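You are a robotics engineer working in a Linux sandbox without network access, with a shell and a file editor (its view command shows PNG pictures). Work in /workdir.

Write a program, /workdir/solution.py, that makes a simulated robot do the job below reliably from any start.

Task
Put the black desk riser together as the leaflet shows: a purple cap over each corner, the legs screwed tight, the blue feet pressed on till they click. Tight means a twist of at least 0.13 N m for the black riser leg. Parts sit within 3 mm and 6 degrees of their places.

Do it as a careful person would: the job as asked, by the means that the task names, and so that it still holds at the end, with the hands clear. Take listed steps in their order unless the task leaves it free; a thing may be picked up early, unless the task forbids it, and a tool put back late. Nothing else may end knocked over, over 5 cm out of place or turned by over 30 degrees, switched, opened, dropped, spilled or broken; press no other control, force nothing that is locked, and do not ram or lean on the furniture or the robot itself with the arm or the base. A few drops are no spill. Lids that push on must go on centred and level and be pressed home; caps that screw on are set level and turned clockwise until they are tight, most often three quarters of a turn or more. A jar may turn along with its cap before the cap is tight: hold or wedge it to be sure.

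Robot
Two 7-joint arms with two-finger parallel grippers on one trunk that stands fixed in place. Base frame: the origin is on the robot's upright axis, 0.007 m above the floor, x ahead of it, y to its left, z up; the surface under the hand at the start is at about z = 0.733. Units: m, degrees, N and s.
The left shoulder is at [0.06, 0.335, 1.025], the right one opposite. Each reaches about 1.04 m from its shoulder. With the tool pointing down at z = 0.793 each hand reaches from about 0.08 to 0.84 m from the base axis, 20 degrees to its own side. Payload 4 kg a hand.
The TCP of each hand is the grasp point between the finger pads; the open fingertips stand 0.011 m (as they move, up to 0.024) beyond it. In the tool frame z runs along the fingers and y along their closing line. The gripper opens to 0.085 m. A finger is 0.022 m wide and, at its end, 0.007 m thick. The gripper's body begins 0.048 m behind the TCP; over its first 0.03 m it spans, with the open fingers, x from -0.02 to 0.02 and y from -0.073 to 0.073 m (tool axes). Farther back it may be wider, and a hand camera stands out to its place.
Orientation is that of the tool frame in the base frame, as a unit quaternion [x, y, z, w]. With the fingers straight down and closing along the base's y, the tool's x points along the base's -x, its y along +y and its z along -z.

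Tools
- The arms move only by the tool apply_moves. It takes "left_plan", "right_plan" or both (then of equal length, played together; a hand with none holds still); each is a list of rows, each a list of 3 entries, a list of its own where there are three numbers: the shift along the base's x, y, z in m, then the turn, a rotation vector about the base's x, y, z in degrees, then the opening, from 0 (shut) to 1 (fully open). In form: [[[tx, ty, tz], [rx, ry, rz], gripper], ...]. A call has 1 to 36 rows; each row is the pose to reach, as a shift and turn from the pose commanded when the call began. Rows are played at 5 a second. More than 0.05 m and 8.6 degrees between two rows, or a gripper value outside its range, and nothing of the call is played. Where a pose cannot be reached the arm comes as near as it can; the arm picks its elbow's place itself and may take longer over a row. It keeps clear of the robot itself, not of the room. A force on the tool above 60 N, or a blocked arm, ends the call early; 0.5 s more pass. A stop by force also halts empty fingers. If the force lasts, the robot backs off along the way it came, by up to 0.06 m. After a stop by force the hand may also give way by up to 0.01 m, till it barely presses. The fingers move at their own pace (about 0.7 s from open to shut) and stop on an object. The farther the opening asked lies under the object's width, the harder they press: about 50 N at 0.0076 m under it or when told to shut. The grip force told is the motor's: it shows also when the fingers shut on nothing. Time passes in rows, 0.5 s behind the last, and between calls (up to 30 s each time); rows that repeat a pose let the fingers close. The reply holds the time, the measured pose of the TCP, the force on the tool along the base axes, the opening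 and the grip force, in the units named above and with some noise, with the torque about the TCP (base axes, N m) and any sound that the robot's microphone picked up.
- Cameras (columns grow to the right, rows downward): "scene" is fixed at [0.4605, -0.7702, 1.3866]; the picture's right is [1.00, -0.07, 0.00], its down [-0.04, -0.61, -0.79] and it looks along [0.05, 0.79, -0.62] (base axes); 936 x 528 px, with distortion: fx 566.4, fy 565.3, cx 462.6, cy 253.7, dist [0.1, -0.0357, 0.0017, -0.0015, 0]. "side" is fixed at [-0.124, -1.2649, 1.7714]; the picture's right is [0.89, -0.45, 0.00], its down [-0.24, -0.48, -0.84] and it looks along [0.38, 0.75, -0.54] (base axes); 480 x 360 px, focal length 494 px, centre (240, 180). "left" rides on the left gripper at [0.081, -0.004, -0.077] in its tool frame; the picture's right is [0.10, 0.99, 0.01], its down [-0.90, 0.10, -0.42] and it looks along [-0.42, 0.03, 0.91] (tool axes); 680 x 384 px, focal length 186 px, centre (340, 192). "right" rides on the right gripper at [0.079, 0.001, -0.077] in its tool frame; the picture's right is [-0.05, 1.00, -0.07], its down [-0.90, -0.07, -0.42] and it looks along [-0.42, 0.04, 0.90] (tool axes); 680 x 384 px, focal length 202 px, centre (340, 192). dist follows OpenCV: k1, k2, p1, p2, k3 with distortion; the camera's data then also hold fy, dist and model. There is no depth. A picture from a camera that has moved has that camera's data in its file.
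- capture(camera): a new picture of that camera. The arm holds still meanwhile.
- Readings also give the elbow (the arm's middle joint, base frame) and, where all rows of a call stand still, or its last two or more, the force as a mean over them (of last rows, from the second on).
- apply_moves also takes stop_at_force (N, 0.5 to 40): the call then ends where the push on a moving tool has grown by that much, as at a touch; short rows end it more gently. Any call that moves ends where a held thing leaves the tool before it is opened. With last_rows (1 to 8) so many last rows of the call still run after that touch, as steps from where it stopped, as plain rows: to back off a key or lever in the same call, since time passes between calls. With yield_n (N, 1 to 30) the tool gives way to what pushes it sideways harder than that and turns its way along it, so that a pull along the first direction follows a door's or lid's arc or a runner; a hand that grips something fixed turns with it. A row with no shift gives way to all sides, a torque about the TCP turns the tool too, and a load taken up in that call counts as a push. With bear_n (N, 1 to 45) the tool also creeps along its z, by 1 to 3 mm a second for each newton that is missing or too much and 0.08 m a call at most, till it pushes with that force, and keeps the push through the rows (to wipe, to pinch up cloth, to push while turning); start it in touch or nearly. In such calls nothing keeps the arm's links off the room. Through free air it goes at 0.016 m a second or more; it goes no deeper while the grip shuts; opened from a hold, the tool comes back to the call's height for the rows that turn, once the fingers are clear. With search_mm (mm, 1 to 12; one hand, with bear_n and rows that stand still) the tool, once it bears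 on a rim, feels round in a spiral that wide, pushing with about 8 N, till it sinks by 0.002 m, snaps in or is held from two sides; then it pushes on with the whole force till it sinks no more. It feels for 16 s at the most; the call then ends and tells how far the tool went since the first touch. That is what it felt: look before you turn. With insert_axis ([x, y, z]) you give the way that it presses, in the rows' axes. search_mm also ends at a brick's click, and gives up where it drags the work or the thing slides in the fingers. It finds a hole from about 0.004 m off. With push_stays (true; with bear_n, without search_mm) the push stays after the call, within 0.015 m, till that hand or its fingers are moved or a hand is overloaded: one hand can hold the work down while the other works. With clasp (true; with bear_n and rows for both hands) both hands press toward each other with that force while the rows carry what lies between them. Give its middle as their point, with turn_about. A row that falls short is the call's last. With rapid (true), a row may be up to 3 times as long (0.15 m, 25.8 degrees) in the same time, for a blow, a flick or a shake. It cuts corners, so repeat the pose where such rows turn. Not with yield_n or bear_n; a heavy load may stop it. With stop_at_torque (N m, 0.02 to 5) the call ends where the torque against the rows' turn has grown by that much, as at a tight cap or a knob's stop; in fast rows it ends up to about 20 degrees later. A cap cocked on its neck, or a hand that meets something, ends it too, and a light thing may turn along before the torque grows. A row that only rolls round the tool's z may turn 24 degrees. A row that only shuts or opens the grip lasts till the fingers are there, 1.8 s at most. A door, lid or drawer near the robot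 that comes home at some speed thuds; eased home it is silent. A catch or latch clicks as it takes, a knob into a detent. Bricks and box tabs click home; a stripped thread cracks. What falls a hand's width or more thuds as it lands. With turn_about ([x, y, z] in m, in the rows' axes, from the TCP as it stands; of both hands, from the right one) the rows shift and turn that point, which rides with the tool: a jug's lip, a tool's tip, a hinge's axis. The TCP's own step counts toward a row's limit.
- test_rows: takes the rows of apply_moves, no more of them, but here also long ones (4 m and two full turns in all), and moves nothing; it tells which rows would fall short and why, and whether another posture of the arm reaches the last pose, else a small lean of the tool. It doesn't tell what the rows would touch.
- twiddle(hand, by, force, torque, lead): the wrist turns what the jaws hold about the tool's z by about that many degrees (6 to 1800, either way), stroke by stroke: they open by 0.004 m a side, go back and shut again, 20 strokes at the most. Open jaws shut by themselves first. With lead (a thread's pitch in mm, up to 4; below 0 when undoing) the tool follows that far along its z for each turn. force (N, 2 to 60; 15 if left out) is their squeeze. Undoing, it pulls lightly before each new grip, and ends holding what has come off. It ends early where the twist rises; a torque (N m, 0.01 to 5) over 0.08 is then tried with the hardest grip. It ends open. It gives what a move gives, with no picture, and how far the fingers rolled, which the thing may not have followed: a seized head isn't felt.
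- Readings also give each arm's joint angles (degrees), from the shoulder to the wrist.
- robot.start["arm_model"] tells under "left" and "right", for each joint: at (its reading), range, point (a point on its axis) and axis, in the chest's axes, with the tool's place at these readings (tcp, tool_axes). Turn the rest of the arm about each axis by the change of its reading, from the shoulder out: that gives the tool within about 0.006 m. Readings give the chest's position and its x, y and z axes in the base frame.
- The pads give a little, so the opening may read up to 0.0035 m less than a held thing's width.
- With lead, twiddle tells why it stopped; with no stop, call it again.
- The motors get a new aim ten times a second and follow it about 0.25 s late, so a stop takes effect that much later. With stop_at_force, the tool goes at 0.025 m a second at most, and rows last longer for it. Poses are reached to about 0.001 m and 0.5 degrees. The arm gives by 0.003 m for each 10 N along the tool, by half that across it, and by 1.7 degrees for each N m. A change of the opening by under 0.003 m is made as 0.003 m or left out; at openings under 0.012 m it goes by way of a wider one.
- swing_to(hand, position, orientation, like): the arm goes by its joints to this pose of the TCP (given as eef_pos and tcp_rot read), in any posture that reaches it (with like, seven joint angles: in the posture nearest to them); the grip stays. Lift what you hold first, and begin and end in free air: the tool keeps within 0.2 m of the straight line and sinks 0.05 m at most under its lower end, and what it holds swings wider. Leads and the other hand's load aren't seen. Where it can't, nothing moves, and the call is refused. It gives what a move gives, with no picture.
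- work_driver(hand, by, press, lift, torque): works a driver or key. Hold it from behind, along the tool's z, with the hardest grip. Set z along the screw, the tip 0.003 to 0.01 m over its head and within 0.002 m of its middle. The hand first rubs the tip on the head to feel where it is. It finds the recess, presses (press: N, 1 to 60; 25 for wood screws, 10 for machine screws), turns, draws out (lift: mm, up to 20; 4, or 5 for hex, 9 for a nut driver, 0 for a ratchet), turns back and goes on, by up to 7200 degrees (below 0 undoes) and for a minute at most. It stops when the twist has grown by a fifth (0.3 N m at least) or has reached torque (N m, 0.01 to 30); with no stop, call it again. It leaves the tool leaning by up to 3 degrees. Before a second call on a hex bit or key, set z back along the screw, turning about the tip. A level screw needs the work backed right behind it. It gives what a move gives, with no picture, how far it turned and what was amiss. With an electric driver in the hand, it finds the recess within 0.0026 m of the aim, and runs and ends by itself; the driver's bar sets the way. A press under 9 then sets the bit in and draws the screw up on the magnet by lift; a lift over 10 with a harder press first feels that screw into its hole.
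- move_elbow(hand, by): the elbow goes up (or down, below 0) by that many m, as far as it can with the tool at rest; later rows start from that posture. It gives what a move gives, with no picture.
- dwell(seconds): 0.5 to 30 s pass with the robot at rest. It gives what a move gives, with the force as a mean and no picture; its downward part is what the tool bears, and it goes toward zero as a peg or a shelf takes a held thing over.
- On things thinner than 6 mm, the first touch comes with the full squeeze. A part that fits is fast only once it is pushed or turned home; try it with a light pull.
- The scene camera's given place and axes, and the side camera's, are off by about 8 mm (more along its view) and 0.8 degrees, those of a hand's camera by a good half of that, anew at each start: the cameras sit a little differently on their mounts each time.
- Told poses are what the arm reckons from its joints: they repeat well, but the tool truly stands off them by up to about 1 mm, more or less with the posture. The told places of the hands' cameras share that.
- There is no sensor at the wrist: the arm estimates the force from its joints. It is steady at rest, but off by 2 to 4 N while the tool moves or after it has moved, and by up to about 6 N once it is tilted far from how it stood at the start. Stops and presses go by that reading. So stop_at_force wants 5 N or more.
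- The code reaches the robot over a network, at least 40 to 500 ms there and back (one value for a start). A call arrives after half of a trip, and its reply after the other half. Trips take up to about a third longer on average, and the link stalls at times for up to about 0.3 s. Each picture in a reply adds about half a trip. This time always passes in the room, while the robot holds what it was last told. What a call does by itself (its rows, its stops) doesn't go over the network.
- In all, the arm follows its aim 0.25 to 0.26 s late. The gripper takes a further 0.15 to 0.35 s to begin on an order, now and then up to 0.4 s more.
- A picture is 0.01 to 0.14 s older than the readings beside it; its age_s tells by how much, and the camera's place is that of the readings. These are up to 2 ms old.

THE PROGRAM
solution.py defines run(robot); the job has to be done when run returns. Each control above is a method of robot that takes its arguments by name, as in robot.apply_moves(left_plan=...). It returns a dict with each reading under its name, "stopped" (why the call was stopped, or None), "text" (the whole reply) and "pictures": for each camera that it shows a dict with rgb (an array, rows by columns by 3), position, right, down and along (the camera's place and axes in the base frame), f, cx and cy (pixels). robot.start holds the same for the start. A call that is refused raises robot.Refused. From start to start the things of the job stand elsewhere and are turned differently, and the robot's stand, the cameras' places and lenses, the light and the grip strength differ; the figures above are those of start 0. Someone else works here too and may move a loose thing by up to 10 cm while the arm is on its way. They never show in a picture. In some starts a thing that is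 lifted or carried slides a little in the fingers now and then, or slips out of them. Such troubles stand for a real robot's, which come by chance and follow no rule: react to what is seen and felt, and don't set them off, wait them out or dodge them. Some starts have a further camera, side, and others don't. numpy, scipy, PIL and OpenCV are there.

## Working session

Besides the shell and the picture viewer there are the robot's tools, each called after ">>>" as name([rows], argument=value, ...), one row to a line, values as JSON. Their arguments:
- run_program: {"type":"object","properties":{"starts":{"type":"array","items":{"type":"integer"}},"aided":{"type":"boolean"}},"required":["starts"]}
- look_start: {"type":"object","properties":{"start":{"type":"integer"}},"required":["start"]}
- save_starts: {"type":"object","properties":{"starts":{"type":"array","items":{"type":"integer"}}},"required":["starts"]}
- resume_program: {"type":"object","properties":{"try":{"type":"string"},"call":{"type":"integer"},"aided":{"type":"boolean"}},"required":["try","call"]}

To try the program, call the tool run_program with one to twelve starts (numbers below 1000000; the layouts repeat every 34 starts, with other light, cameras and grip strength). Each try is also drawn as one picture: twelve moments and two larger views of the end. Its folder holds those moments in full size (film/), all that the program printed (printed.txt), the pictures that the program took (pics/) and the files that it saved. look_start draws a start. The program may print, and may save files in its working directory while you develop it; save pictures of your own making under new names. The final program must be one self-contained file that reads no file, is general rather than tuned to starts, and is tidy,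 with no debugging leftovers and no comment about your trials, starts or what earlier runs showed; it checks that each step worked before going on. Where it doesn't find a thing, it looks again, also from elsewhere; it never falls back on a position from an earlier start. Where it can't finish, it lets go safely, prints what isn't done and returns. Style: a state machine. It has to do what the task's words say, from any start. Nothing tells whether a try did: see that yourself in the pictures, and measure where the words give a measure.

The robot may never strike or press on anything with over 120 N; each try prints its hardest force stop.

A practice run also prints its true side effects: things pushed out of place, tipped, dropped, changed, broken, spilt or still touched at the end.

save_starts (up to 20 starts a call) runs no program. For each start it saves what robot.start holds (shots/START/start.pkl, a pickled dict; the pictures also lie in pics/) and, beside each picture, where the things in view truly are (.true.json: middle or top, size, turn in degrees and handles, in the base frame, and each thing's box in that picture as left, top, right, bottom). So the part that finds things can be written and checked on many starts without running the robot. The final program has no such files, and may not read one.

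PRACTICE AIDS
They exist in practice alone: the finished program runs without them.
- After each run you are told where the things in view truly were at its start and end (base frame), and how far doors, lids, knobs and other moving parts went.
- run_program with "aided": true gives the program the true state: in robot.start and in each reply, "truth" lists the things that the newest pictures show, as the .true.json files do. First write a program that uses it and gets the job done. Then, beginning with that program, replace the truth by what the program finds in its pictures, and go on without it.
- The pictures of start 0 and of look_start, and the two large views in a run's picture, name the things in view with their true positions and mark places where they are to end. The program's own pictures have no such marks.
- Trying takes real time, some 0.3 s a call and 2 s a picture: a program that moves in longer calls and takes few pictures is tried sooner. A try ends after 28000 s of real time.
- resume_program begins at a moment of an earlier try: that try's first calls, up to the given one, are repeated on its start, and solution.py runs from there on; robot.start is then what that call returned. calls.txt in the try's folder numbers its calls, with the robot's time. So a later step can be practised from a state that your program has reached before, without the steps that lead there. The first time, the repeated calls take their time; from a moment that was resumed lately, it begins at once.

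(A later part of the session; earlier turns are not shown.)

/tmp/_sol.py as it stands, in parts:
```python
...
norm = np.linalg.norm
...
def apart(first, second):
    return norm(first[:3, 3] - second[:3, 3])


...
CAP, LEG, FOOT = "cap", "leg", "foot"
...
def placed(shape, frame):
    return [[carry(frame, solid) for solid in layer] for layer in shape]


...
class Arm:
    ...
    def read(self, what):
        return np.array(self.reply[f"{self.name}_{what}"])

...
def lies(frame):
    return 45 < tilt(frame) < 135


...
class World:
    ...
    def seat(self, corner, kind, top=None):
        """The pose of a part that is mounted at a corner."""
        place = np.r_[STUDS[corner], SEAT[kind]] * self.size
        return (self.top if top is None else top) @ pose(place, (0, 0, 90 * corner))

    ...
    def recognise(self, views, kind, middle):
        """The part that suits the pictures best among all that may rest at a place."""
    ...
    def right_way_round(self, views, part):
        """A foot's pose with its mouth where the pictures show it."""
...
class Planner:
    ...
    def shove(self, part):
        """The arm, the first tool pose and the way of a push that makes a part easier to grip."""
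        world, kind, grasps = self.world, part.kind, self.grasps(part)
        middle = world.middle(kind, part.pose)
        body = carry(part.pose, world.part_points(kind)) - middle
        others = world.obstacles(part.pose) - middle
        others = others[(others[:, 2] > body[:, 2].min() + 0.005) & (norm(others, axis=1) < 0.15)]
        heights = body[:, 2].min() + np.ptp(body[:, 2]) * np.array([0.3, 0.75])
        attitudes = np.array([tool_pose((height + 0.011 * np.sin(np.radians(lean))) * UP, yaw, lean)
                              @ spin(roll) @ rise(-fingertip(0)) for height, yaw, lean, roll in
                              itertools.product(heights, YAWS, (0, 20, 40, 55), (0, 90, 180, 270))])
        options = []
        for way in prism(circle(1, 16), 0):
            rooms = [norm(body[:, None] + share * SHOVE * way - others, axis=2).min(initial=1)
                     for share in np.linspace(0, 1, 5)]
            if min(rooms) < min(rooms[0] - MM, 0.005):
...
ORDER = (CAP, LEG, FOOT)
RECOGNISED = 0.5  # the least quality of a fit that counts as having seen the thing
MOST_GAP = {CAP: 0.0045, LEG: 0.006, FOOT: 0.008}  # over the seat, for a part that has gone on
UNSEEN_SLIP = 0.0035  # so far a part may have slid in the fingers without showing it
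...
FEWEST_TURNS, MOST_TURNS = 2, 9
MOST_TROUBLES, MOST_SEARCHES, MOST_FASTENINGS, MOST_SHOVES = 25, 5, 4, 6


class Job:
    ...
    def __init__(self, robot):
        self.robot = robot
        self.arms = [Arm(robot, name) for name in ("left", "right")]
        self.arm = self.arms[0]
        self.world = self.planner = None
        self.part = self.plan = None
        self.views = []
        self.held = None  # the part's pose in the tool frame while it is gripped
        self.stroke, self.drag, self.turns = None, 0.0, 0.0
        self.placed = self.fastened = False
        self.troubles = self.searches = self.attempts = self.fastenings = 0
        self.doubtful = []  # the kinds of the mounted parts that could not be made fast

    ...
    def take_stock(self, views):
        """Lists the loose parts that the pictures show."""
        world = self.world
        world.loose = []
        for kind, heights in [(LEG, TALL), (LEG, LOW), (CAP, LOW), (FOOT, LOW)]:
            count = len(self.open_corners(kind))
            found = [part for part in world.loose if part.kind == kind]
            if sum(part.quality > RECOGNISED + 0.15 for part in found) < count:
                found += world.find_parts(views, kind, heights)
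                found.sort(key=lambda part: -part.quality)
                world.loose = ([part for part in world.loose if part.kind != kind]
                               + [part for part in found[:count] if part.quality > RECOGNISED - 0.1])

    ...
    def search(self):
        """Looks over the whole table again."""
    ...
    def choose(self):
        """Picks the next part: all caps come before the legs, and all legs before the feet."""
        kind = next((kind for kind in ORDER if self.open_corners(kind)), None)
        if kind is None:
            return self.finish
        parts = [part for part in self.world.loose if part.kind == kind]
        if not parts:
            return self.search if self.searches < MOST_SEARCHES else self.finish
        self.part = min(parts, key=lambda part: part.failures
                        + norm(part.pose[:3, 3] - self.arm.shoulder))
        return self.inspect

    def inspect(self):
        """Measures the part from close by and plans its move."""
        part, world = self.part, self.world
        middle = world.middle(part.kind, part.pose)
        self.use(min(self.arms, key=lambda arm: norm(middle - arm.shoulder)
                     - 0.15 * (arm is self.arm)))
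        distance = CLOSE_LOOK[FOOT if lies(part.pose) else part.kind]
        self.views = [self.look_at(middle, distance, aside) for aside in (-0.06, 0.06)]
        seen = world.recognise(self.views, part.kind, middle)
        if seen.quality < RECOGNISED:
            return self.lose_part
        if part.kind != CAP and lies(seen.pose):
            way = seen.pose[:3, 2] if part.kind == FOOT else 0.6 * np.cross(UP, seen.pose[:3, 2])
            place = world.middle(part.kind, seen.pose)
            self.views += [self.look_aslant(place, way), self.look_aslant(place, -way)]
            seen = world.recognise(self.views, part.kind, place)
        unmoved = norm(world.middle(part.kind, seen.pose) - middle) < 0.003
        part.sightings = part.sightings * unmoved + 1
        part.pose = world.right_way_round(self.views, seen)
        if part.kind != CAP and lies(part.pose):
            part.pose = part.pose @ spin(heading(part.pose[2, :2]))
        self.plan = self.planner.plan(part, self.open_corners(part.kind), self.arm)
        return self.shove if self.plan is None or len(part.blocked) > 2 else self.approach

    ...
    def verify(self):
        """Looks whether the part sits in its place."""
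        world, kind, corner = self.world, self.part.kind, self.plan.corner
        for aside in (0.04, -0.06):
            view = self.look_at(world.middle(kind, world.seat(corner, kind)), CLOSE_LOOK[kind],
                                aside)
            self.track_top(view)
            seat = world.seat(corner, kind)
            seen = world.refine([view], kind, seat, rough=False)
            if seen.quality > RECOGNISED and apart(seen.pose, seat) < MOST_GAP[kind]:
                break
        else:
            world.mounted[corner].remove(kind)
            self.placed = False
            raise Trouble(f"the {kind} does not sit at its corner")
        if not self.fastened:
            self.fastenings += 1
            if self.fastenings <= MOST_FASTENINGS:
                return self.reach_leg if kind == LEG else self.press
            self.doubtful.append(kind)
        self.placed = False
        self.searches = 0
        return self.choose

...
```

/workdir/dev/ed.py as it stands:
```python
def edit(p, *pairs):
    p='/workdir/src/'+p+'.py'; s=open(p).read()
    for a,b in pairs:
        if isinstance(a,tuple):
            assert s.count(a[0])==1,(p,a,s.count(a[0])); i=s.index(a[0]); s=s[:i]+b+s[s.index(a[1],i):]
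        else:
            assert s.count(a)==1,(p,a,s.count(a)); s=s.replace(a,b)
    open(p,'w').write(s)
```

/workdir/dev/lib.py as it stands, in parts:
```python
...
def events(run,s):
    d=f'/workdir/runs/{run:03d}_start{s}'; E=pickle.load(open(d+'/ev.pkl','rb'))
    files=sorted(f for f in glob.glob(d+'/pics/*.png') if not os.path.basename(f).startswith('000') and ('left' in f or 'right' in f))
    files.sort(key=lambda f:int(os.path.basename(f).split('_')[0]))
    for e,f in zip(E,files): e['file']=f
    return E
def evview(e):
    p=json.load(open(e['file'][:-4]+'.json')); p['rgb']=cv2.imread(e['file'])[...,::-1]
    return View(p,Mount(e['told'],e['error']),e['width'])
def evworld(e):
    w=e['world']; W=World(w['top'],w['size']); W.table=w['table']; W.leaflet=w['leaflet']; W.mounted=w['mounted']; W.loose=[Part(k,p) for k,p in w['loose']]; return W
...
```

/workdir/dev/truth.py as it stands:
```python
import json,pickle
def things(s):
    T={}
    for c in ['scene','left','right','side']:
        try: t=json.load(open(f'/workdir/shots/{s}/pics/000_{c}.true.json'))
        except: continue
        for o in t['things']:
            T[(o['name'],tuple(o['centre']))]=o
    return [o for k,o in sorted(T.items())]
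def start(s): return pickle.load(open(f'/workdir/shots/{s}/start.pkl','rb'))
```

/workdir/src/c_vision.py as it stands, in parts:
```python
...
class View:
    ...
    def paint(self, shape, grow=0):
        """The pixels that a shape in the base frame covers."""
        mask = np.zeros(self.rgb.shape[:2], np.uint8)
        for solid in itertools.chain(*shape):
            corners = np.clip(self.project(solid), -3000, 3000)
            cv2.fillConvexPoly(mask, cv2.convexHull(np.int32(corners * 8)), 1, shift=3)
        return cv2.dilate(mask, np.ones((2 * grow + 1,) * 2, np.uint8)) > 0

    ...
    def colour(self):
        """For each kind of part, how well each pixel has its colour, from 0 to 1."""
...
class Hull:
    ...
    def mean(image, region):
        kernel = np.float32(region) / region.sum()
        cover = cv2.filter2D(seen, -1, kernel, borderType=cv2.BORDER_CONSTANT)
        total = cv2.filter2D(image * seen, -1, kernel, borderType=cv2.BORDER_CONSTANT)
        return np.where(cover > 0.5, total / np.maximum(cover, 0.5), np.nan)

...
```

```bash
cd /workdir && grep -v "\[[0-9 ]" /tmp/k13.txt | cut -c1-120; for kk in "11 25" "15 31"; do set -- $kk; sed -i "s/MORPH_OPEN, np.ones(([0-9]*, [0-9]*))/MORPH_OPEN, np.ones(($1, $1))/;s/MORPH_BLACKHAT, np.ones(([0-9]*, [0-9]*))/MORPH_BLACKHAT, np.ones(($2, $2))/" src/c_vision.py; echo k=$kk; python3 dev/legtest.py close | cut -c1-120; done
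```

```text
  20/11@304 ['', 'q0.51 e5.5 t91/90', '']
  20/18@294 ['', 'q0.57 e19.4 t83/90', 'X q0.59']
  24/28@508 ['', 'q0.71 e3.5 t89/90', '']
  24/3@416 ['q0.53 e4.9 t89/90', 'q0.65 e6.5 t95/90', '']
close 144 of 150 time 2.0
search 46 of 47 time 11.4
k=11 25
  20/11@312 ['', '', 'q0.53 e11.5 t87/90']
  20/14@300 ['', 'X q0.57', '']
  20/18@290 ['q0.50 e10.1 t85/90', '', '']
  20/18@294 ['', 'q0.61 e19.7 t84/90', 'X q0.59']
close 145 of 150 time 2.0
k=15 31
  20/18@294 ['', 'q0.54 e13.8 t92/90', '']
  24/3@828 ['', 'q0.49 e14.2 t77/90', '']
  24/9@420 ['', '', 'q0.45 e8.9 t83/90']
close 147 of 150 time 2.0
```

```bash
cd /workdir && python3 dev/legtest.py search | cut -c1-140; cat > dev/twist.py <<'E'
import glob,re,sys,numpy as np
A=[]
for f in sorted(sum((glob.glob('/workdir/runs/%03d*/dev.txt'%int(r)) for r in sys.argv[1:]),[])):
    L=[l for l in open(f).read().split('\n') if l.startswith(('    stroke','leave_leg'))]; o=[]
    for i,l in enumerate(L):
        if l.startswith('leave_leg'):
            g=lambda l,k: float(re.search(k+r' (-?[\d.]+)',l).group(1))
            a,b=L[i-2],L[i-1]; tw=.0094*np.sqrt(max(g(a,'push')**2-g(b,'push')**2,0)); A.append((tw,g(b,' T'),g(b,' T')-g(a,' T'),g(b,'grip')))
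            o.append('%.2f/%.2f g%d l%d'%(tw,g(b,' T'),g(b,'grip'),g(b,'lean')))
    print(f.split('/')[-2][4:],' | '.join(o))
print(np.percentile(A,[0,10,50,90,100],axis=0).T.round(2))
E
python3 dev/twist.py 23 24
```

```text
  24/3@833 ['[593 -64 769]X q0.50']
search 46 of 47 time 11.2
start1023 0.22/0.39 g40 l0 | 0.22/0.26 g40 l0 | 0.22/0.11 g41 l0 | 0.20/0.09 g41 l1
start1025 0.22/0.12 g27 l0 | 0.24/0.34 g27 l0 | 0.21/0.46 g28 l0 | 0.23/0.35 g27 l0
start1030 0.17/0.10 g30 l1 | 0.21/0.55 g30 l0 | 0.19/0.10 g30 l0 | 0.19/0.52 g30 l0
start1031 0.19/0.18 g29 l0 | 0.20/0.25 g28 l0 | 0.20/0.23 g26 l1 | 0.18/0.32 g30 l11
start1034 0.21/0.15 g22 l0 | 0.21/0.27 g37 l0 | 0.21/0.12 g22 l0 | 0.19/0.16 g37 l0
start1035 0.17/0.14 g19 l0 | 0.21/0.07 g26 l0 | 0.20/0.22 g26 l0 | 0.21/0.03 g26 l0
start1037 0.18/0.39 g27 l0 | 0.20/0.46 g26 l0 | 0.20/0.15 g26 l0 | 0.18/0.28 g27 l0
start1038 0.22/0.19 g38 l0 | 0.23/0.46 g48 l1 | 0.22/0.21 g49 l0 | 0.22/0.20 g49 l0
start1046 0.17/0.10 g18 l0 | 0.17/0.06 g18 l21 | 0.17/0.52 g19 l0 | 0.16/0.52 g18 l21
start1047 0.21/0.39 g44 l0 | 0.23/0.29 g44 l0 | 0.24/0.42 g44 l0 | 0.22/0.39 g46 l0
start1051 0.22/0.40 g26 l0 | 0.19/0.22 g25 l0 | 0.20/0.16 g19 l0 | 0.20/0.04 g25 l0
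start12 0.18/0.42 g26 l0 | 0.15/0.62 g21 l41 | 0.18/0.35 g25 l1 | 0.17/0.21 g25 l0
start15 0.18/0.18 g17 l10 | 0.19/0.04 g17 l0 | 0.21/0.08 g22 l0 | 0.22/0.06 g23 l0
start19 0.17/0.30 g17 l41 | 0.20/0.29 g17 l0 | 0.20/0.24 g18 l1 | 0.22/0.33 g18 l0
start28 0.19/0.27 g29 l0 | 0.22/0.27 g30 l21 | 0.21/0.08 g30 l0 | 0.24/0.15 g30 l0
start3 0.23/0.23 g25 l0 | 0.21/0.05 g24 l0 | 0.21/0.27 g24 l0 | 0.21/0.22 g24 l0
start31 0.21/0.25 g47 l0 | 0.21/0.28 g40 l0 | 0.20/0.14 g30 l0 | 0.22/0.14 g39 l1
start32 0.21/0.33 g27 l0 | 0.21/0.41 g28 l0 | 0.19/0.27 g31 l21 | 0.23/0.10 g27 l0
start9 0.19/0.40 g17 l0 | 0.19/0.34 g16 l0 | 0.17/0.35 g17 l10 | 0.19/0.27 g17 l0
[[ 1.50e-01  1.70e-01  2.10e-01  2.30e-01  2.40e-01]
 [ 3.00e-02  8.00e-02  2.50e-01  4.40e-01  6.20e-01]
 [-2.10e-01  6.00e-02  2.70e-01  3.80e-01  6.30e-01]
 [ 1.60e+01  1.75e+01  2.70e+01  4.25e+01  4.90e+01]]
```

```bash
cd /workdir; python3 - <<'E'
exec(open('dev/ed.py').read())
edit('g_job',
(("        seen = world.recognise(self.views, part.kind, middle)\n","            way = seen.pose"),
'''        seen = world.recognise(self.views, part.kind, middle)
        if part.kind != CAP and lies(seen.pose) and seen.quality > GLIMPSED:
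'''),
("        unmoved = norm(","        if seen.quality < RECOGNISED:\n            return self.lose_part\n        unmoved = norm("),
("        part.pose = world.right_way_round(self.views, seen)\n","        part.pose, part.quality = world.right_way_round(self.views, seen), seen.quality\n"),
("RECOGNISED = 0.5  # the least quality of a fit that counts as having seen the thing\n","GLIMPSED, RECOGNISED, CERTAIN = 0.4, 0.5, 0.65  # qualities of a fit\n"),
("part.quality > RECOGNISED + 0.15","part.quality > CERTAIN"),
("part.quality > RECOGNISED - 0.1","part.quality > GLIMPSED"),
("key=lambda part: part.failures\n","key=lambda part: part.failures + (part.quality < CERTAIN)\n"),
("""        part, world = self.part, self.world
        middle = world.middle(part.kind, part.pose)
""","""        part, world = self.part, self.world
        self.inspections += 1
        if self.inspections > MOST_INSPECTIONS:
            return self.give_up
        middle = world.middle(part.kind, part.pose)
"""),
("self.troubles = self.searches = self.attempts = self.fastenings = 0","self.troubles = self.searches = self.inspections = self.attempts = self.fastenings = 0"),
("        self.searches = 0\n","        self.searches = self.inspections = 0\n"),
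("MOST_TROUBLES, MOST_SEARCHES, MOST_FASTENINGS, MOST_SHOVES = 25, 5, 4, 6\n","MOST_TROUBLES = 25\nMOST_SEARCHES, MOST_INSPECTIONS, MOST_SHOVES, MOST_FASTENINGS = 7, 30, 6, 4  # for each part\n"))
edit('f_planner',("np.ptp(body[:, 2]) * np.array","min(np.ptp(body[:, 2]), 0.024) * np.array"))
E
cat > /tmp/h5.py <<'E'
exec(open('/workdir/dev/lib.py').read())
R=[]
for d in sorted(glob.glob('/workdir/runs/02[2-9]*')):
    run,s=int(d.split('/')[-1][:3]),int(d.split('start')[1])
    for e in events(run,s):
        if e['state']=='align' and e['part'][0] in(LEG,CAP) and e['held'] is not None:
            W=evworld(e); v=evview(e); k=e['part'][0]; f=v.tool@e['held']; c=min(range(4),key=lambda c:apart(W.seat(c,k),f))
            if apart(W.seat(c,k),f)>.045: continue
            m=v.paint(placed(W.shapes[CAP],W.seat(c,CAP)))&~v.blind&~v.paint(placed(W.shapes[k],f),2)
            R.append((k==LEG,m.sum(),v.colour[CAP][m].mean() if m.any() else 0))
R=np.array(R)
for k in (0,1): print(k,(R[:,0]==k).sum(),np.percentile(R[R[:,0]==k,1:],[0,5,50,95,100],axis=0).T)
E
python3 /tmp/h5.py
```

```text
0 122 [[   0.        0.     1433.     2521.6    4197.    ]
 [   0.        0.        0.        0.0077    0.1107]]
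1 126 [[ 208.      416.     1578.     3137.75   6480.    ]
 [   0.2715    0.6002    0.8716    0.9424    0.9642]]
```

```bash
cd /workdir && wc -l src/*.py && cat dev/build.sh && cat src/g_job.py
```

```text
   93 src/a_geometry.py
   62 src/b_shapes.py
  270 src/c_vision.py
  208 src/d_arm.py
  326 src/e_world.py
  309 src/f_planner.py
  576 src/g_job.py
 1844 total
#!/bin/bash
cd /workdir; cat src/*.py > solution.py
if [ "$1" != final ]; then cat dev/hooks.py >> solution.py; [ -f dev/extra.py ] && cat dev/extra.py >> solution.py; fi
python3 -c "import ast;ast.parse(open('/workdir/solution.py').read())"; wc -l solution.py
# -------------------------------------------------------------------------------------- the job

ORDER = (CAP, LEG, FOOT)
GLIMPSED, RECOGNISED, CERTAIN = 0.4, 0.5, 0.65  # qualities of a fit
MOST_GAP = {CAP: 0.0045, LEG: 0.006, FOOT: 0.008}  # over the seat, for a part that has gone on
UNSEEN_SLIP = 0.0035  # so far a part may have slid in the fingers without showing it
CLOSE_LOOK = {CAP: 0.088, LEG: 0.135, FOOT: 0.088}
PROBES = MM * np.array([(0, 0), (0, 0), (3, 0), (-3, 0), (0, 2), (0, -2)])
TIGHT = 0.13
TORQUE_DOUBT = 0.35  # by so much the arm's own estimate of a twist may be off
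STROKE_PUSH, STROKE_SLOPE, TRIAL_STROKE = 27, 0.38, 80
HARDEST_SQUEEZE, HARDEST_PUSH = 0.0085, 45
FEWEST_TURNS, MOST_TURNS = 2, 9
MOST_TROUBLES = 25
MOST_SEARCHES, MOST_INSPECTIONS, MOST_SHOVES, MOST_FASTENINGS = 7, 30, 6, 4  # for each part


class Job:
    """The state machine: each state is a method that returns the next state."""

    def __init__(self, robot):
        self.robot = robot
        self.arms = [Arm(robot, name) for name in ("left", "right")]
        self.world = self.planner = None
        self.part = self.plan = None
        self.views = []
        self.held = None  # the part's pose in the tool frame while it is gripped
        self.stroke, self.drag, self.turns = None, 0.0, 0.0
        self.placed = self.fastened = False
        self.troubles = self.searches = self.inspections = self.attempts = self.fastenings = 0
        self.doubtful = []  # the kinds of the mounted parts that could not be made fast

    def run(self):
        state = self.find_top
        while state:
            try:
                state = state()
            except (Trouble, self.robot.Refused) as trouble:
                print(f"{state.__name__}: {trouble}")
                self.troubles += 1
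                if state == self.finish:
                    state = self.report
                elif state == self.give_up:
                    state = self.finish
                else:
                    state = self.recover if self.troubles < MOST_TROUBLES else self.give_up

    # ---- moving and looking

    def use(self, arm):
        """Makes an arm the working one; the other waits at home."""
        self.arm = self.arms[self.arms[0] is arm]
        if not self.arm.at_home:
            self.travel(self.arm.home)
        self.arm = arm

    def travel(self, goal, above=False):
        """Goes up, across and down to a pose, or stays above it where that is not clear."""
        arm = self.arm
        arm.aim = arm.pose
        if self.planner is None:
            return arm.follow(arm.route(arm.aim, goal))
        load = None if self.held is None else (self.part.kind, self.held)
        if above:
            goal = self.planner.crossing(arm, goal, goal, load)[0]
        across = self.planner.crossing(arm, arm.aim, goal, load)
        arm.follow(arm.route(arm.aim, across[0]), across, arm.route(across[-1], goal))

    def look_from(self, place, yaw=0, lean=20):
        """A picture with the TCP at or over a place; yaw counts from the line to the shoulder."""
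        self.travel(tool_pose(place, heading(place - self.arm.shoulder) + yaw, lean), above=True)
        return self.arm.look()

    def look_at(self, place, distance, aside=0.0):
        """A picture with the fingers pointing beside a place, leaning as suits the arm."""
        if self.held is None:
            self.arm.opening = 0.07
        leans = np.arange(-40, 56, 5)
        tools = np.array([tool_pose(place, heading(place - self.arm.shoulder), lean)
                          @ pose((0, aside, -distance)) for lean in leans])
        costs = np.minimum(self.arm.strain(tools), 9) + ((leans - 15) / 30) ** 2
        self.travel(tools[costs.argmin()], above=True)
        return self.arm.look()

    def look_aslant(self, place, way):
        """A picture of a place with the camera off to one side and no finger in between."""
        arm, like = self.arm, self.views[0]
        choices = np.array(list(itertools.product(range(-90, 91, 30), range(-20, 51, 10),
                                                  (0.08, 0.13))))
        tools = np.array([tool_pose(place + offset * way + 0.16 * UP,
                                    heading(place - arm.shoulder) + yaw, lean)
                          @ pose(-arm.mount.told[:3, 3]) for yaw, lean, offset in choices])
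        hidden = [np.mean(~like.shows(like.project(place + prism(circle(0.02), 0), camera)))
                  for camera in tools @ arm.mount.told]
        costs = (np.minimum(arm.strain(tools), 9) + self.planner.straying(tools)
                 + 12 * np.array(hidden)
                 + norm((choices - (0, 10, 0.13)) / (70, 35, 0.035), axis=1) ** 2)
        self.travel(tools[costs.argmin()], above=True)
        return arm.look()

    def overview(self, top, variant=0):
        """Pictures of the working arm's half of the table; each variant looks from elsewhere."""
        outward, back = -self.arm.side * top[:3, 0], top[:3, 1]
        shift = 0.05 * circle(1, 5)[2 * variant % 5] * (variant > 0)
        self.arm.opening = FULL_OPENING
        return [self.look_from(top[:3, 3] + (out + shift[0]) * outward + (depth + shift[1]) * back
                               + (0.28 - 0.05 * (variant % 2)) * UP, 0, lean)
                for out, depth, lean in [(0.3, -0.15, 22), (0.28, 0.05, 28), (0.08, 0.02, 35),
                                         (0.05, -0.17, 15)]]

    def calibration_views(self, top):
        """Pictures of the top with the working hand turned and leaning in many ways."""
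        toward = unit((self.arm.shoulder - top[:3, 3]) * (1, 1, 0))
        return [self.look_from(top[:3, 3] + back * toward + height * UP, yaw, lean)
                for back, height, yaw, lean in [(0.06, 0.2, -100, 0), (0.06, 0.19, -65, 25),
                                                (0.03, 0.16, 0, 25), (0.06, 0.19, 65, 25),
                                                (0.06, 0.2, 100, 0)]]

    def track_top(self, view):
        cover = []
        if self.held is not None:
            cover = placed(self.world.shapes[self.part.kind], view.tool @ self.held)
        self.world.track_top(view, cover)

    def take_stock(self, views):
        """Lists the loose parts that the pictures show."""
        world = self.world
        world.loose = []
        for kind, heights in [(LEG, TALL), (LEG, LOW), (CAP, LOW), (FOOT, LOW)]:
            count = len(self.open_corners(kind))
            found = [part for part in world.loose if part.kind == kind]
            if sum(part.quality > CERTAIN for part in found) < count:
                found += world.find_parts(views, kind, heights)
                found.sort(key=lambda part: -part.quality)
                world.loose = ([part for part in world.loose if part.kind != kind]
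                               + [part for part in found[:count] if part.quality > GLIMPSED])

    def open_corners(self, kind):
        return [corner for corner, kinds in enumerate(self.world.mounted) if kind not in kinds]

    def grips_part(self):
        return (abs(self.arm.read("width") - self.planner.width(self.part.kind)) < 0.0045
                and self.arm.read("grip_force") > 5)

    def check_grip(self):
        if not self.grips_part():
            raise Trouble(f"the {self.part.kind} is not between the fingers")

    def gap(self):
        """How high the held part is over the place where it is to end."""
        return (self.arm.pose @ self.held)[2, 3] - (self.world.top @ self.plan.place)[2, 3]

    def hover(self, plan):
        """Brings a plan's open hand over the uppermost part at its corner."""
        arm, kind = plan.arm, self.world.mounted[plan.corner][-1]
        self.arm, arm.opening = arm, self.planner.width(kind) + JAW_PLAY
        over = rise(HOVER[kind]) @ self.world.top @ plan.place @ plan.pick
        self.travel(over)
        arm.settle(over)

    def enclose(self, plan):
        """Lowers a plan's open hand round the uppermost part at its corner."""
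        kind = self.world.mounted[plan.corner][-1]
        self.hover(plan)
        plan.arm.shift(-HOVER[kind] * UP, step=0.005, stop_at_force=8)
        if apart(plan.arm.pose, self.world.top @ plan.place @ plan.pick) > 0.003:
            raise Trouble(f"the fingers do not get round the mounted {kind}")

    def let_go(self):
        """Takes the load off the hand, opens it a little and lifts it off the part."""
        arm, kind = self.arm, self.part.kind
        arm.relax()
        arm.grip(self.planner.width(kind) + JAW_PLAY)
        self.held = None
        arm.shift(HOVER[kind] * UP)

    def push_until_click(self):
        """Pushes down ever harder until there is a click, the fingers slide or it is too hard."""
        arm = self.arm
        height = arm.pose[2, 3]
        for _ in range(12):
            if (arm.clicked or arm.read("ft_force")[2] > HARDEST_PUSH
                    or arm.pose[2, 3] < height - 0.009 or arm.push_down(5)):
                break

    def grip_leg(self, angle):
        """Grips the leg at most an angle before the stroke's end; returns the poses from there."""
        arm, stroke = self.arm, self.stroke
        tools = self.world.top @ self.plan.place @ stroke.grasps
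        here = np.argmin([norm(turn_between(arm.aim, tool)) for tool in tools])
        first = np.argmax(stroke.angles <= angle)
        arm.play(tools[np.linspace(here, first, abs(here - first) + 1, dtype=int)])
        arm.grip(self.planner.width(LEG) - arm.squeeze)
        self.check_grip()
        self.turns += stroke.angles[first] / 360
        return tools[first:]

    def drive_leg(self, path):
        """Aims the hand that grips the leg along a path; returns its downward push at the end."""
        arm = self.arm
        if arm.play([*steps_between(arm.aim, path[0], 0.012), *path]):
            raise Trouble("the leg or the top gave way")
        self.check_grip()
        return (arm.pose[2, 3] - arm.aim[2, 3]) / arm.give

    def free_leg(self):
        self.arm.relax()
        self.arm.grip(self.planner.width(LEG) + 0.009)

    # ---- states: finding things

    def find_top(self):
        """Brings the arms home, finds the top and tunes both cameras on it."""
        views = [arm.look() for arm in self.arms]
        for arm in self.arms:
            arm.swing_home()
        lookouts = list(itertools.product([0.42, 0.54], self.arms))
        while True:
            fits = [fit_top([view], spot_top(view), MM, [10, 8, 5, 3, 2, 2]) for view in views[-2:]]
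            top, size, _, share = max(fits, key=lambda fit: fit[3])
            if share > 0.65:
                break
            if not lookouts:
                print("The riser's top is nowhere to be seen.")
                return self.finish
            ahead, arm = lookouts.pop(0)
            self.use(arm)
            views.append(self.look_from(np.array([ahead, 0.13 * arm.side, 1.08]), 0, 30))
        for arm in self.arms[::-1]:
            self.use(arm)
            views += self.overview(top) + self.calibration_views(top)
        for reaches in ([12, 10, 8, 5], FINE):
            top, size, errors, share = fit_top(views, top, size, reaches)
            for mount, error in errors:
                mount.error = error
        if share < 0.6:
            raise Trouble("the pictures of the top do not agree")
        self.world = World(top, size)
        self.world.find_leaflet(views)
        self.take_stock(views)
        self.planner = Planner(self.world, self.arms)
        return self.choose if len(self.world.loose) == len(ORDER) * len(STUDS) else self.search

    def search(self):
        """Looks over the whole table again."""
        self.searches += 1
        views = []
        for arm in sorted(self.arms, key=lambda arm: arm is not self.arm):
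            self.use(arm)
            views += self.overview(self.world.top, self.searches)
        self.take_stock(views)
        return self.choose

    def choose(self):
        """Picks the next part: all caps come before the legs, and all legs before the feet."""
        kind = next((kind for kind in ORDER if self.open_corners(kind)), None)
        if kind is None:
            return self.finish
        parts = [part for part in self.world.loose if part.kind == kind]
        if not parts:
            return self.search if self.searches < MOST_SEARCHES else self.finish
        self.part = min(parts, key=lambda part: part.failures + (part.quality < CERTAIN)
                        + norm(part.pose[:3, 3] - self.arm.shoulder))
        return self.inspect

    def inspect(self):
        """Measures the part from close by and plans its move."""
        part, world = self.part, self.world
        self.inspections += 1
        if self.inspections > MOST_INSPECTIONS:
            return self.give_up
        middle = world.middle(part.kind, part.pose)
        self.use(min(self.arms, key=lambda arm: norm(middle - arm.shoulder)
                     - 0.15 * (arm is self.arm)))
        distance = CLOSE_LOOK[FOOT if lies(part.pose) else part.kind]
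        self.views = [self.look_at(middle, distance, aside) for aside in (-0.06, 0.06)]
        seen = world.recognise(self.views, part.kind, middle)
        if part.kind != CAP and lies(seen.pose) and seen.quality > GLIMPSED:
            way = seen.pose[:3, 2] if part.kind == FOOT else 0.6 * np.cross(UP, seen.pose[:3, 2])
            place = world.middle(part.kind, seen.pose)
            self.views += [self.look_aslant(place, way), self.look_aslant(place, -way)]
            seen = world.recognise(self.views, part.kind, place)
        if seen.quality < RECOGNISED:
            return self.lose_part
        unmoved = norm(world.middle(part.kind, seen.pose) - middle) < 0.003
        part.sightings = part.sightings * unmoved + 1
        part.pose, part.quality = world.right_way_round(self.views, seen), seen.quality
        if part.kind != CAP and lies(part.pose):
            part.pose = part.pose @ spin(heading(part.pose[2, :2]))
        self.plan = self.planner.plan(part, self.open_corners(part.kind), self.arm)
        return self.shove if self.plan is None or len(part.blocked) > 2 else self.approach

    def lose_part(self):
        print(f"A {self.part.kind} is not where it was.")
        self.world.loose.remove(self.part)
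        return self.search if self.searches < MOST_SEARCHES else self.choose

    # ---- states: moving a part

    def shove(self):
        """Pushes a part that cannot be gripped into the open, with the shut fingers."""
        part = self.part
        if len(part.shoves) == MOST_SHOVES:
            raise Trouble(f"no hand can take the {part.kind}")
        arm, start, way = self.planner.shove(part)
        part.shoves.append(way)
        part.blocked = []
        self.use(arm)
        arm.opening = 0
        self.travel(rise(HOVER[part.kind]) @ start)
        if arm.slide(start, step=0.005, stop_at_force=6):
            arm.shift(0.003 * UP)
        if apart(arm.pose, start) < 0.011:
            arm.shift((SHOVE_GAP + SHOVE) * way, step=0.005, stop_at_force=6)
            moved = max(0, (arm.pose - start)[:3, 3] @ way - SHOVE_GAP)
            part.pose = pose(moved * way) @ part.pose
            arm.shift(-SHOVE_GAP * way)
        arm.shift(HOVER[part.kind] * UP)
        return self.inspect

    def approach(self):
        """Hovers over the part, makes sure that it is still there and lowers the open hand."""
        part, plan, world = self.part, self.plan, self.world
        self.use(plan.arm)
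        arm = self.arm
        arm.opening = self.planner.width(part.kind) + JAW_PLAY
        closing_line = (part.pose @ plan.pick)[:3, 1]
        away = HOVER[part.kind] * unit(UP - closing_line * closing_line[2])
        self.travel(pose(away) @ part.pose @ plan.pick)
        view = arm.look()
        now = world.refine([view], part.kind, part.pose, rough=False)
        if now.quality > RECOGNISED and apart(now.pose, part.pose) < 0.005:
            part.pose = world.refine(self.views + [view], part.kind, part.pose, rough=False).pose
        elif part.sightings < 2:
            return self.inspect
        arm.settle(pose(away) @ part.pose @ plan.pick)
        arm.shift(-away, step=0.005, stop_at_force=7)
        if apart(arm.pose, part.pose @ plan.pick) > 0.003:
            part.blocked.append(closing_line)
            raise Trouble(f"something is in the way beside the {part.kind}")
        return self.pick_up

    def pick_up(self):
        arm, part = self.arm, self.part
        arm.grip(0)
        if not self.grips_part():
            part.blocked.append(arm.pose[:3, 1])
            raise Trouble(f"the fingers miss the {part.kind}")
        self.held = inv(arm.pose) @ part.pose
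        self.world.loose.remove(part)
        arm.shift(HOVER[part.kind] * UP, step=0.012)
        self.check_grip()
        self.attempts = 0
        return self.carry

    def carry(self):
        self.travel(rise(HOVER[CAP]) @ self.world.top @ self.plan.place @ inv(self.held))
        self.check_grip()
        return self.align

    def align(self):
        """Measures the held part and the top in one picture and brings the two in line."""
        arm, kind, world = self.arm, self.part.kind, self.world
        view = arm.look()
        self.held, _ = world.fit_held(view, kind, self.held)
        self.track_top(view)
        probe = arm.pose[:2, :2] @ PROBES[self.attempts]
        arm.settle(pose((*probe, 0.026 if kind == FOOT else 0.02)) @ world.top @ self.plan.place
                   @ inv(self.held))
        self.check_grip()
        return self.set_down if self.plan.corner is None else self.insert

    def set_down(self):
        """Rests the part on the top, to be gripped anew."""
        self.arm.shift(-(self.gap() + 0.003) * UP, step=0.003, stop_at_force=5)
        self.part.pose = self.arm.pose @ self.held
        self.part.blocked = []
        self.world.loose.append(self.part)
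        self.let_go()
        return self.inspect

    def insert(self):
        """Lowers the part onto its stud or leg and feels whether it went all the way."""
        arm, kind = self.arm, self.part.kind
        arm.clicked = False
        arm.shift(-(self.gap() + 0.008) * UP, step=0.003, stop_at_force=6)
        if self.gap() > MOST_GAP[kind]:
            self.check_grip()
            arm.feel_round()
        if abs(self.gap()) < MOST_GAP[kind] + UNSEEN_SLIP:
            return self.release
        arm.shift((HOVER[CAP] - self.gap()) * UP)
        self.check_grip()
        self.attempts += 1
        if self.attempts == len(PROBES):
            self.plan = self.planner.rest(self.part, arm, self.held)
            raise Trouble(f"the {kind} does not go on")
        return self.align

    def release(self):
        """Leaves the part at its corner; a foot is first pushed home in the grip."""
        kind, corner = self.part.kind, self.plan.corner
        if kind == FOOT:
            self.push_until_click()
        self.fastened = self.arm.clicked if kind == FOOT else kind == CAP
        self.turns, self.fastenings = 0.0, 0
        self.world.mounted[corner].append(kind)
        self.placed = True
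        self.let_go()
        return self.verify

    # ---- states: making a part fast

    def verify(self):
        """Looks whether the part sits in its place."""
        world, kind, corner = self.world, self.part.kind, self.plan.corner
        for aside in (0.04, -0.06):
            view = self.look_at(world.middle(kind, world.seat(corner, kind)), CLOSE_LOOK[kind],
                                aside)
            self.track_top(view)
            seat = world.seat(corner, kind)
            seen = world.refine([view], kind, seat, rough=False)
            if seen.quality > RECOGNISED and apart(seen.pose, seat) < MOST_GAP[kind]:
                break
        else:
            world.mounted[corner].remove(kind)
            self.placed = False
            raise Trouble(f"the {kind} does not sit at its corner")
        if not self.fastened:
            self.fastenings += 1
            if self.fastenings <= MOST_FASTENINGS:
                return self.reach_leg if kind == LEG else self.press
            self.doubtful.append(kind)
        self.placed = False
        self.searches = self.inspections = 0
        return self.choose

    def reach_leg(self):
        """Puts one hand round the leg while the other grips the riser at its far end."""
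        self.plan, self.stroke = self.planner.stroke(self.plan.corner, self.fastenings < 3)
        brace = self.stroke.brace
        if brace is None:
            self.use(self.plan.arm)
            self.enclose(self.plan)
            return self.try_leg
        for plan in sorted([self.plan, brace], key=lambda plan: plan.arm is not self.arm):
            self.enclose(plan)
        brace.arm.grip(self.planner.width(self.world.mounted[brace.corner][-1]) - 0.002)
        self.arm = self.plan.arm
        return self.try_leg

    def try_leg(self):
        """Measures the twist that the leg bears, with a push and then a short, level stroke.

        The push shows how much the fingers can drag. While the leg follows them, all that drag
        keeps pointing down. Once it is seated they slip round it and sink, and the part of the
        drag that no longer points down is the twist.
        """
        arm = self.arm
        tools = rise(-STROKE_PUSH * arm.give) @ self.grip_leg(TRIAL_STROKE)
        self.drag = self.drive_leg(tools[:1])
        idle = arm.read("torque")[2]
        push = min(self.drive_leg(tools), self.drag)
        twist = arm.read("torque")[2] - idle - TORQUE_DOUBT
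        if (self.drag - push) * arm.give > 0.0045:
            twist = self.planner.width(LEG) / 2 * np.sqrt(self.drag ** 2 - push ** 2)
        self.free_leg()
        if twist > TIGHT and self.turns > FEWEST_TURNS:
            self.fastened = True
            return self.leave_leg
        if self.turns > MOST_TURNS:
            self.turns = FEWEST_TURNS
            raise Trouble("the leg does not get tight")
        if self.drag < STROKE_PUSH - 4 and arm.squeeze < HARDEST_SQUEEZE:
            arm.squeeze += 0.0013 if self.drag > 0.6 * STROKE_PUSH else 0.0026
            return self.try_leg
        return self.screw

    def screw(self):
        """Turns the leg clockwise by one stroke, with the fingers dragging down along it."""
        arm, stroke, tools = self.arm, self.stroke, self.grip_leg(360)
        ramp = STROKE_SLOPE * self.planner.width(LEG) / 2 * np.radians(stroke.angles)
        depth = max(STROKE_PUSH * arm.give, STROKE_PUSH / 2 * arm.give + ramp[0])
        push = self.drive_leg([rise(height - depth) @ tool for height, tool in zip(ramp, tools)])
        resisted = (self.drag - push) * arm.give > 0.003 or arm.read("torque")[2] > 0.7
        drifted = norm((arm.pose - arm.aim)[:2, 3]) > 0.003
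        self.free_leg()
        if drifted and stroke.brace is None:
            self.track_top(arm.look())
        return self.try_leg if resisted or self.turns > MOST_TURNS else self.screw

    def leave_leg(self):
        for arm in self.arms:
            arm.withdraw()
        self.use(self.arm)
        return self.verify

    def press(self):
        """Presses the foot home with the tips of the shut fingers."""
        plan = min((self.planner.hold(arm, self.plan.corner) for arm in self.arms),
                   key=lambda plan: plan.cost)
        if np.isinf(plan.cost):
            raise Trouble("no hand can press the foot")
        arm, foot = plan.arm, self.world.top @ plan.place
        self.use(arm)
        self.hover(plan)
        arm.grip(0)
        over = arm.pose
        tip = over @ pose((0.011 * np.clip(-10 * over[2, 0], -1, 1), 0, fingertip(0)))
        touch = pose((foot @ rise(FOOT_HEIGHT * self.world.size) - tip)[:3, 3]) @ over
        arm.settle(rise(0.012) @ touch)
        arm.clicked = False
        arm.shift(-0.018 * UP, step=0.003, stop_at_force=6)
        self.push_until_click()
        if not arm.clicked and apart(arm.pose, touch) < 0.01:
            arm.bear_down(HARDEST_PUSH)
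        self.fastened = arm.clicked
        arm.slide(over)
        return self.verify

    # ---- states: trouble and the end

    def recover(self):
        """Frees the hands, finds the top again and goes on with what is left."""
        world = self.world
        if self.held is not None and not self.grips_part():
            print(f"The {self.part.kind} slipped out of the fingers.")
            self.held = None
        for arm in self.arms:
            if arm is self.arm and self.held is not None:
                arm.shift(HOVER[LEG] * UP)
            else:
                arm.withdraw()
        self.use(self.arm)
        if self.planner is None:
            return self.find_top
        self.track_top(self.look_at(world.top[:3, 3], 0.26, 0.1 * (-1) ** self.troubles))
        self.attempts = 0
        if self.placed:
            return self.verify
        if self.held is not None:
            return self.carry
        if self.part in world.loose:
            self.part.failures += 1
            return self.choose
        return self.search

    def give_up(self):
        """Puts down what the hand holds."""
        if self.held is not None and self.grips_part():
            self.plan = self.planner.rest(self.part, self.arm, self.held)
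            self.carry()
            self.set_down()
        return self.finish

    def finish(self):
        """Takes the hands well clear of the work."""
        self.held = None
        for arm in self.arms:
            arm.withdraw()
        for arm in self.arms:
            self.use(arm)
        return self.report

    def report(self):
        undone = [f"{len(self.open_corners(kind))} corner(s) without a {kind}"
                  for kind in ORDER if self.open_corners(kind)] if self.world else ["everything"]
        if self.placed:
            self.doubtful.append(self.part.kind)
        undone += [f"a {kind} that is not known to be fast" for kind in self.doubtful]
        print("Not done: " + "; ".join(undone) if undone else "The riser is assembled.")


def run(robot):
    Job(robot).run()
```

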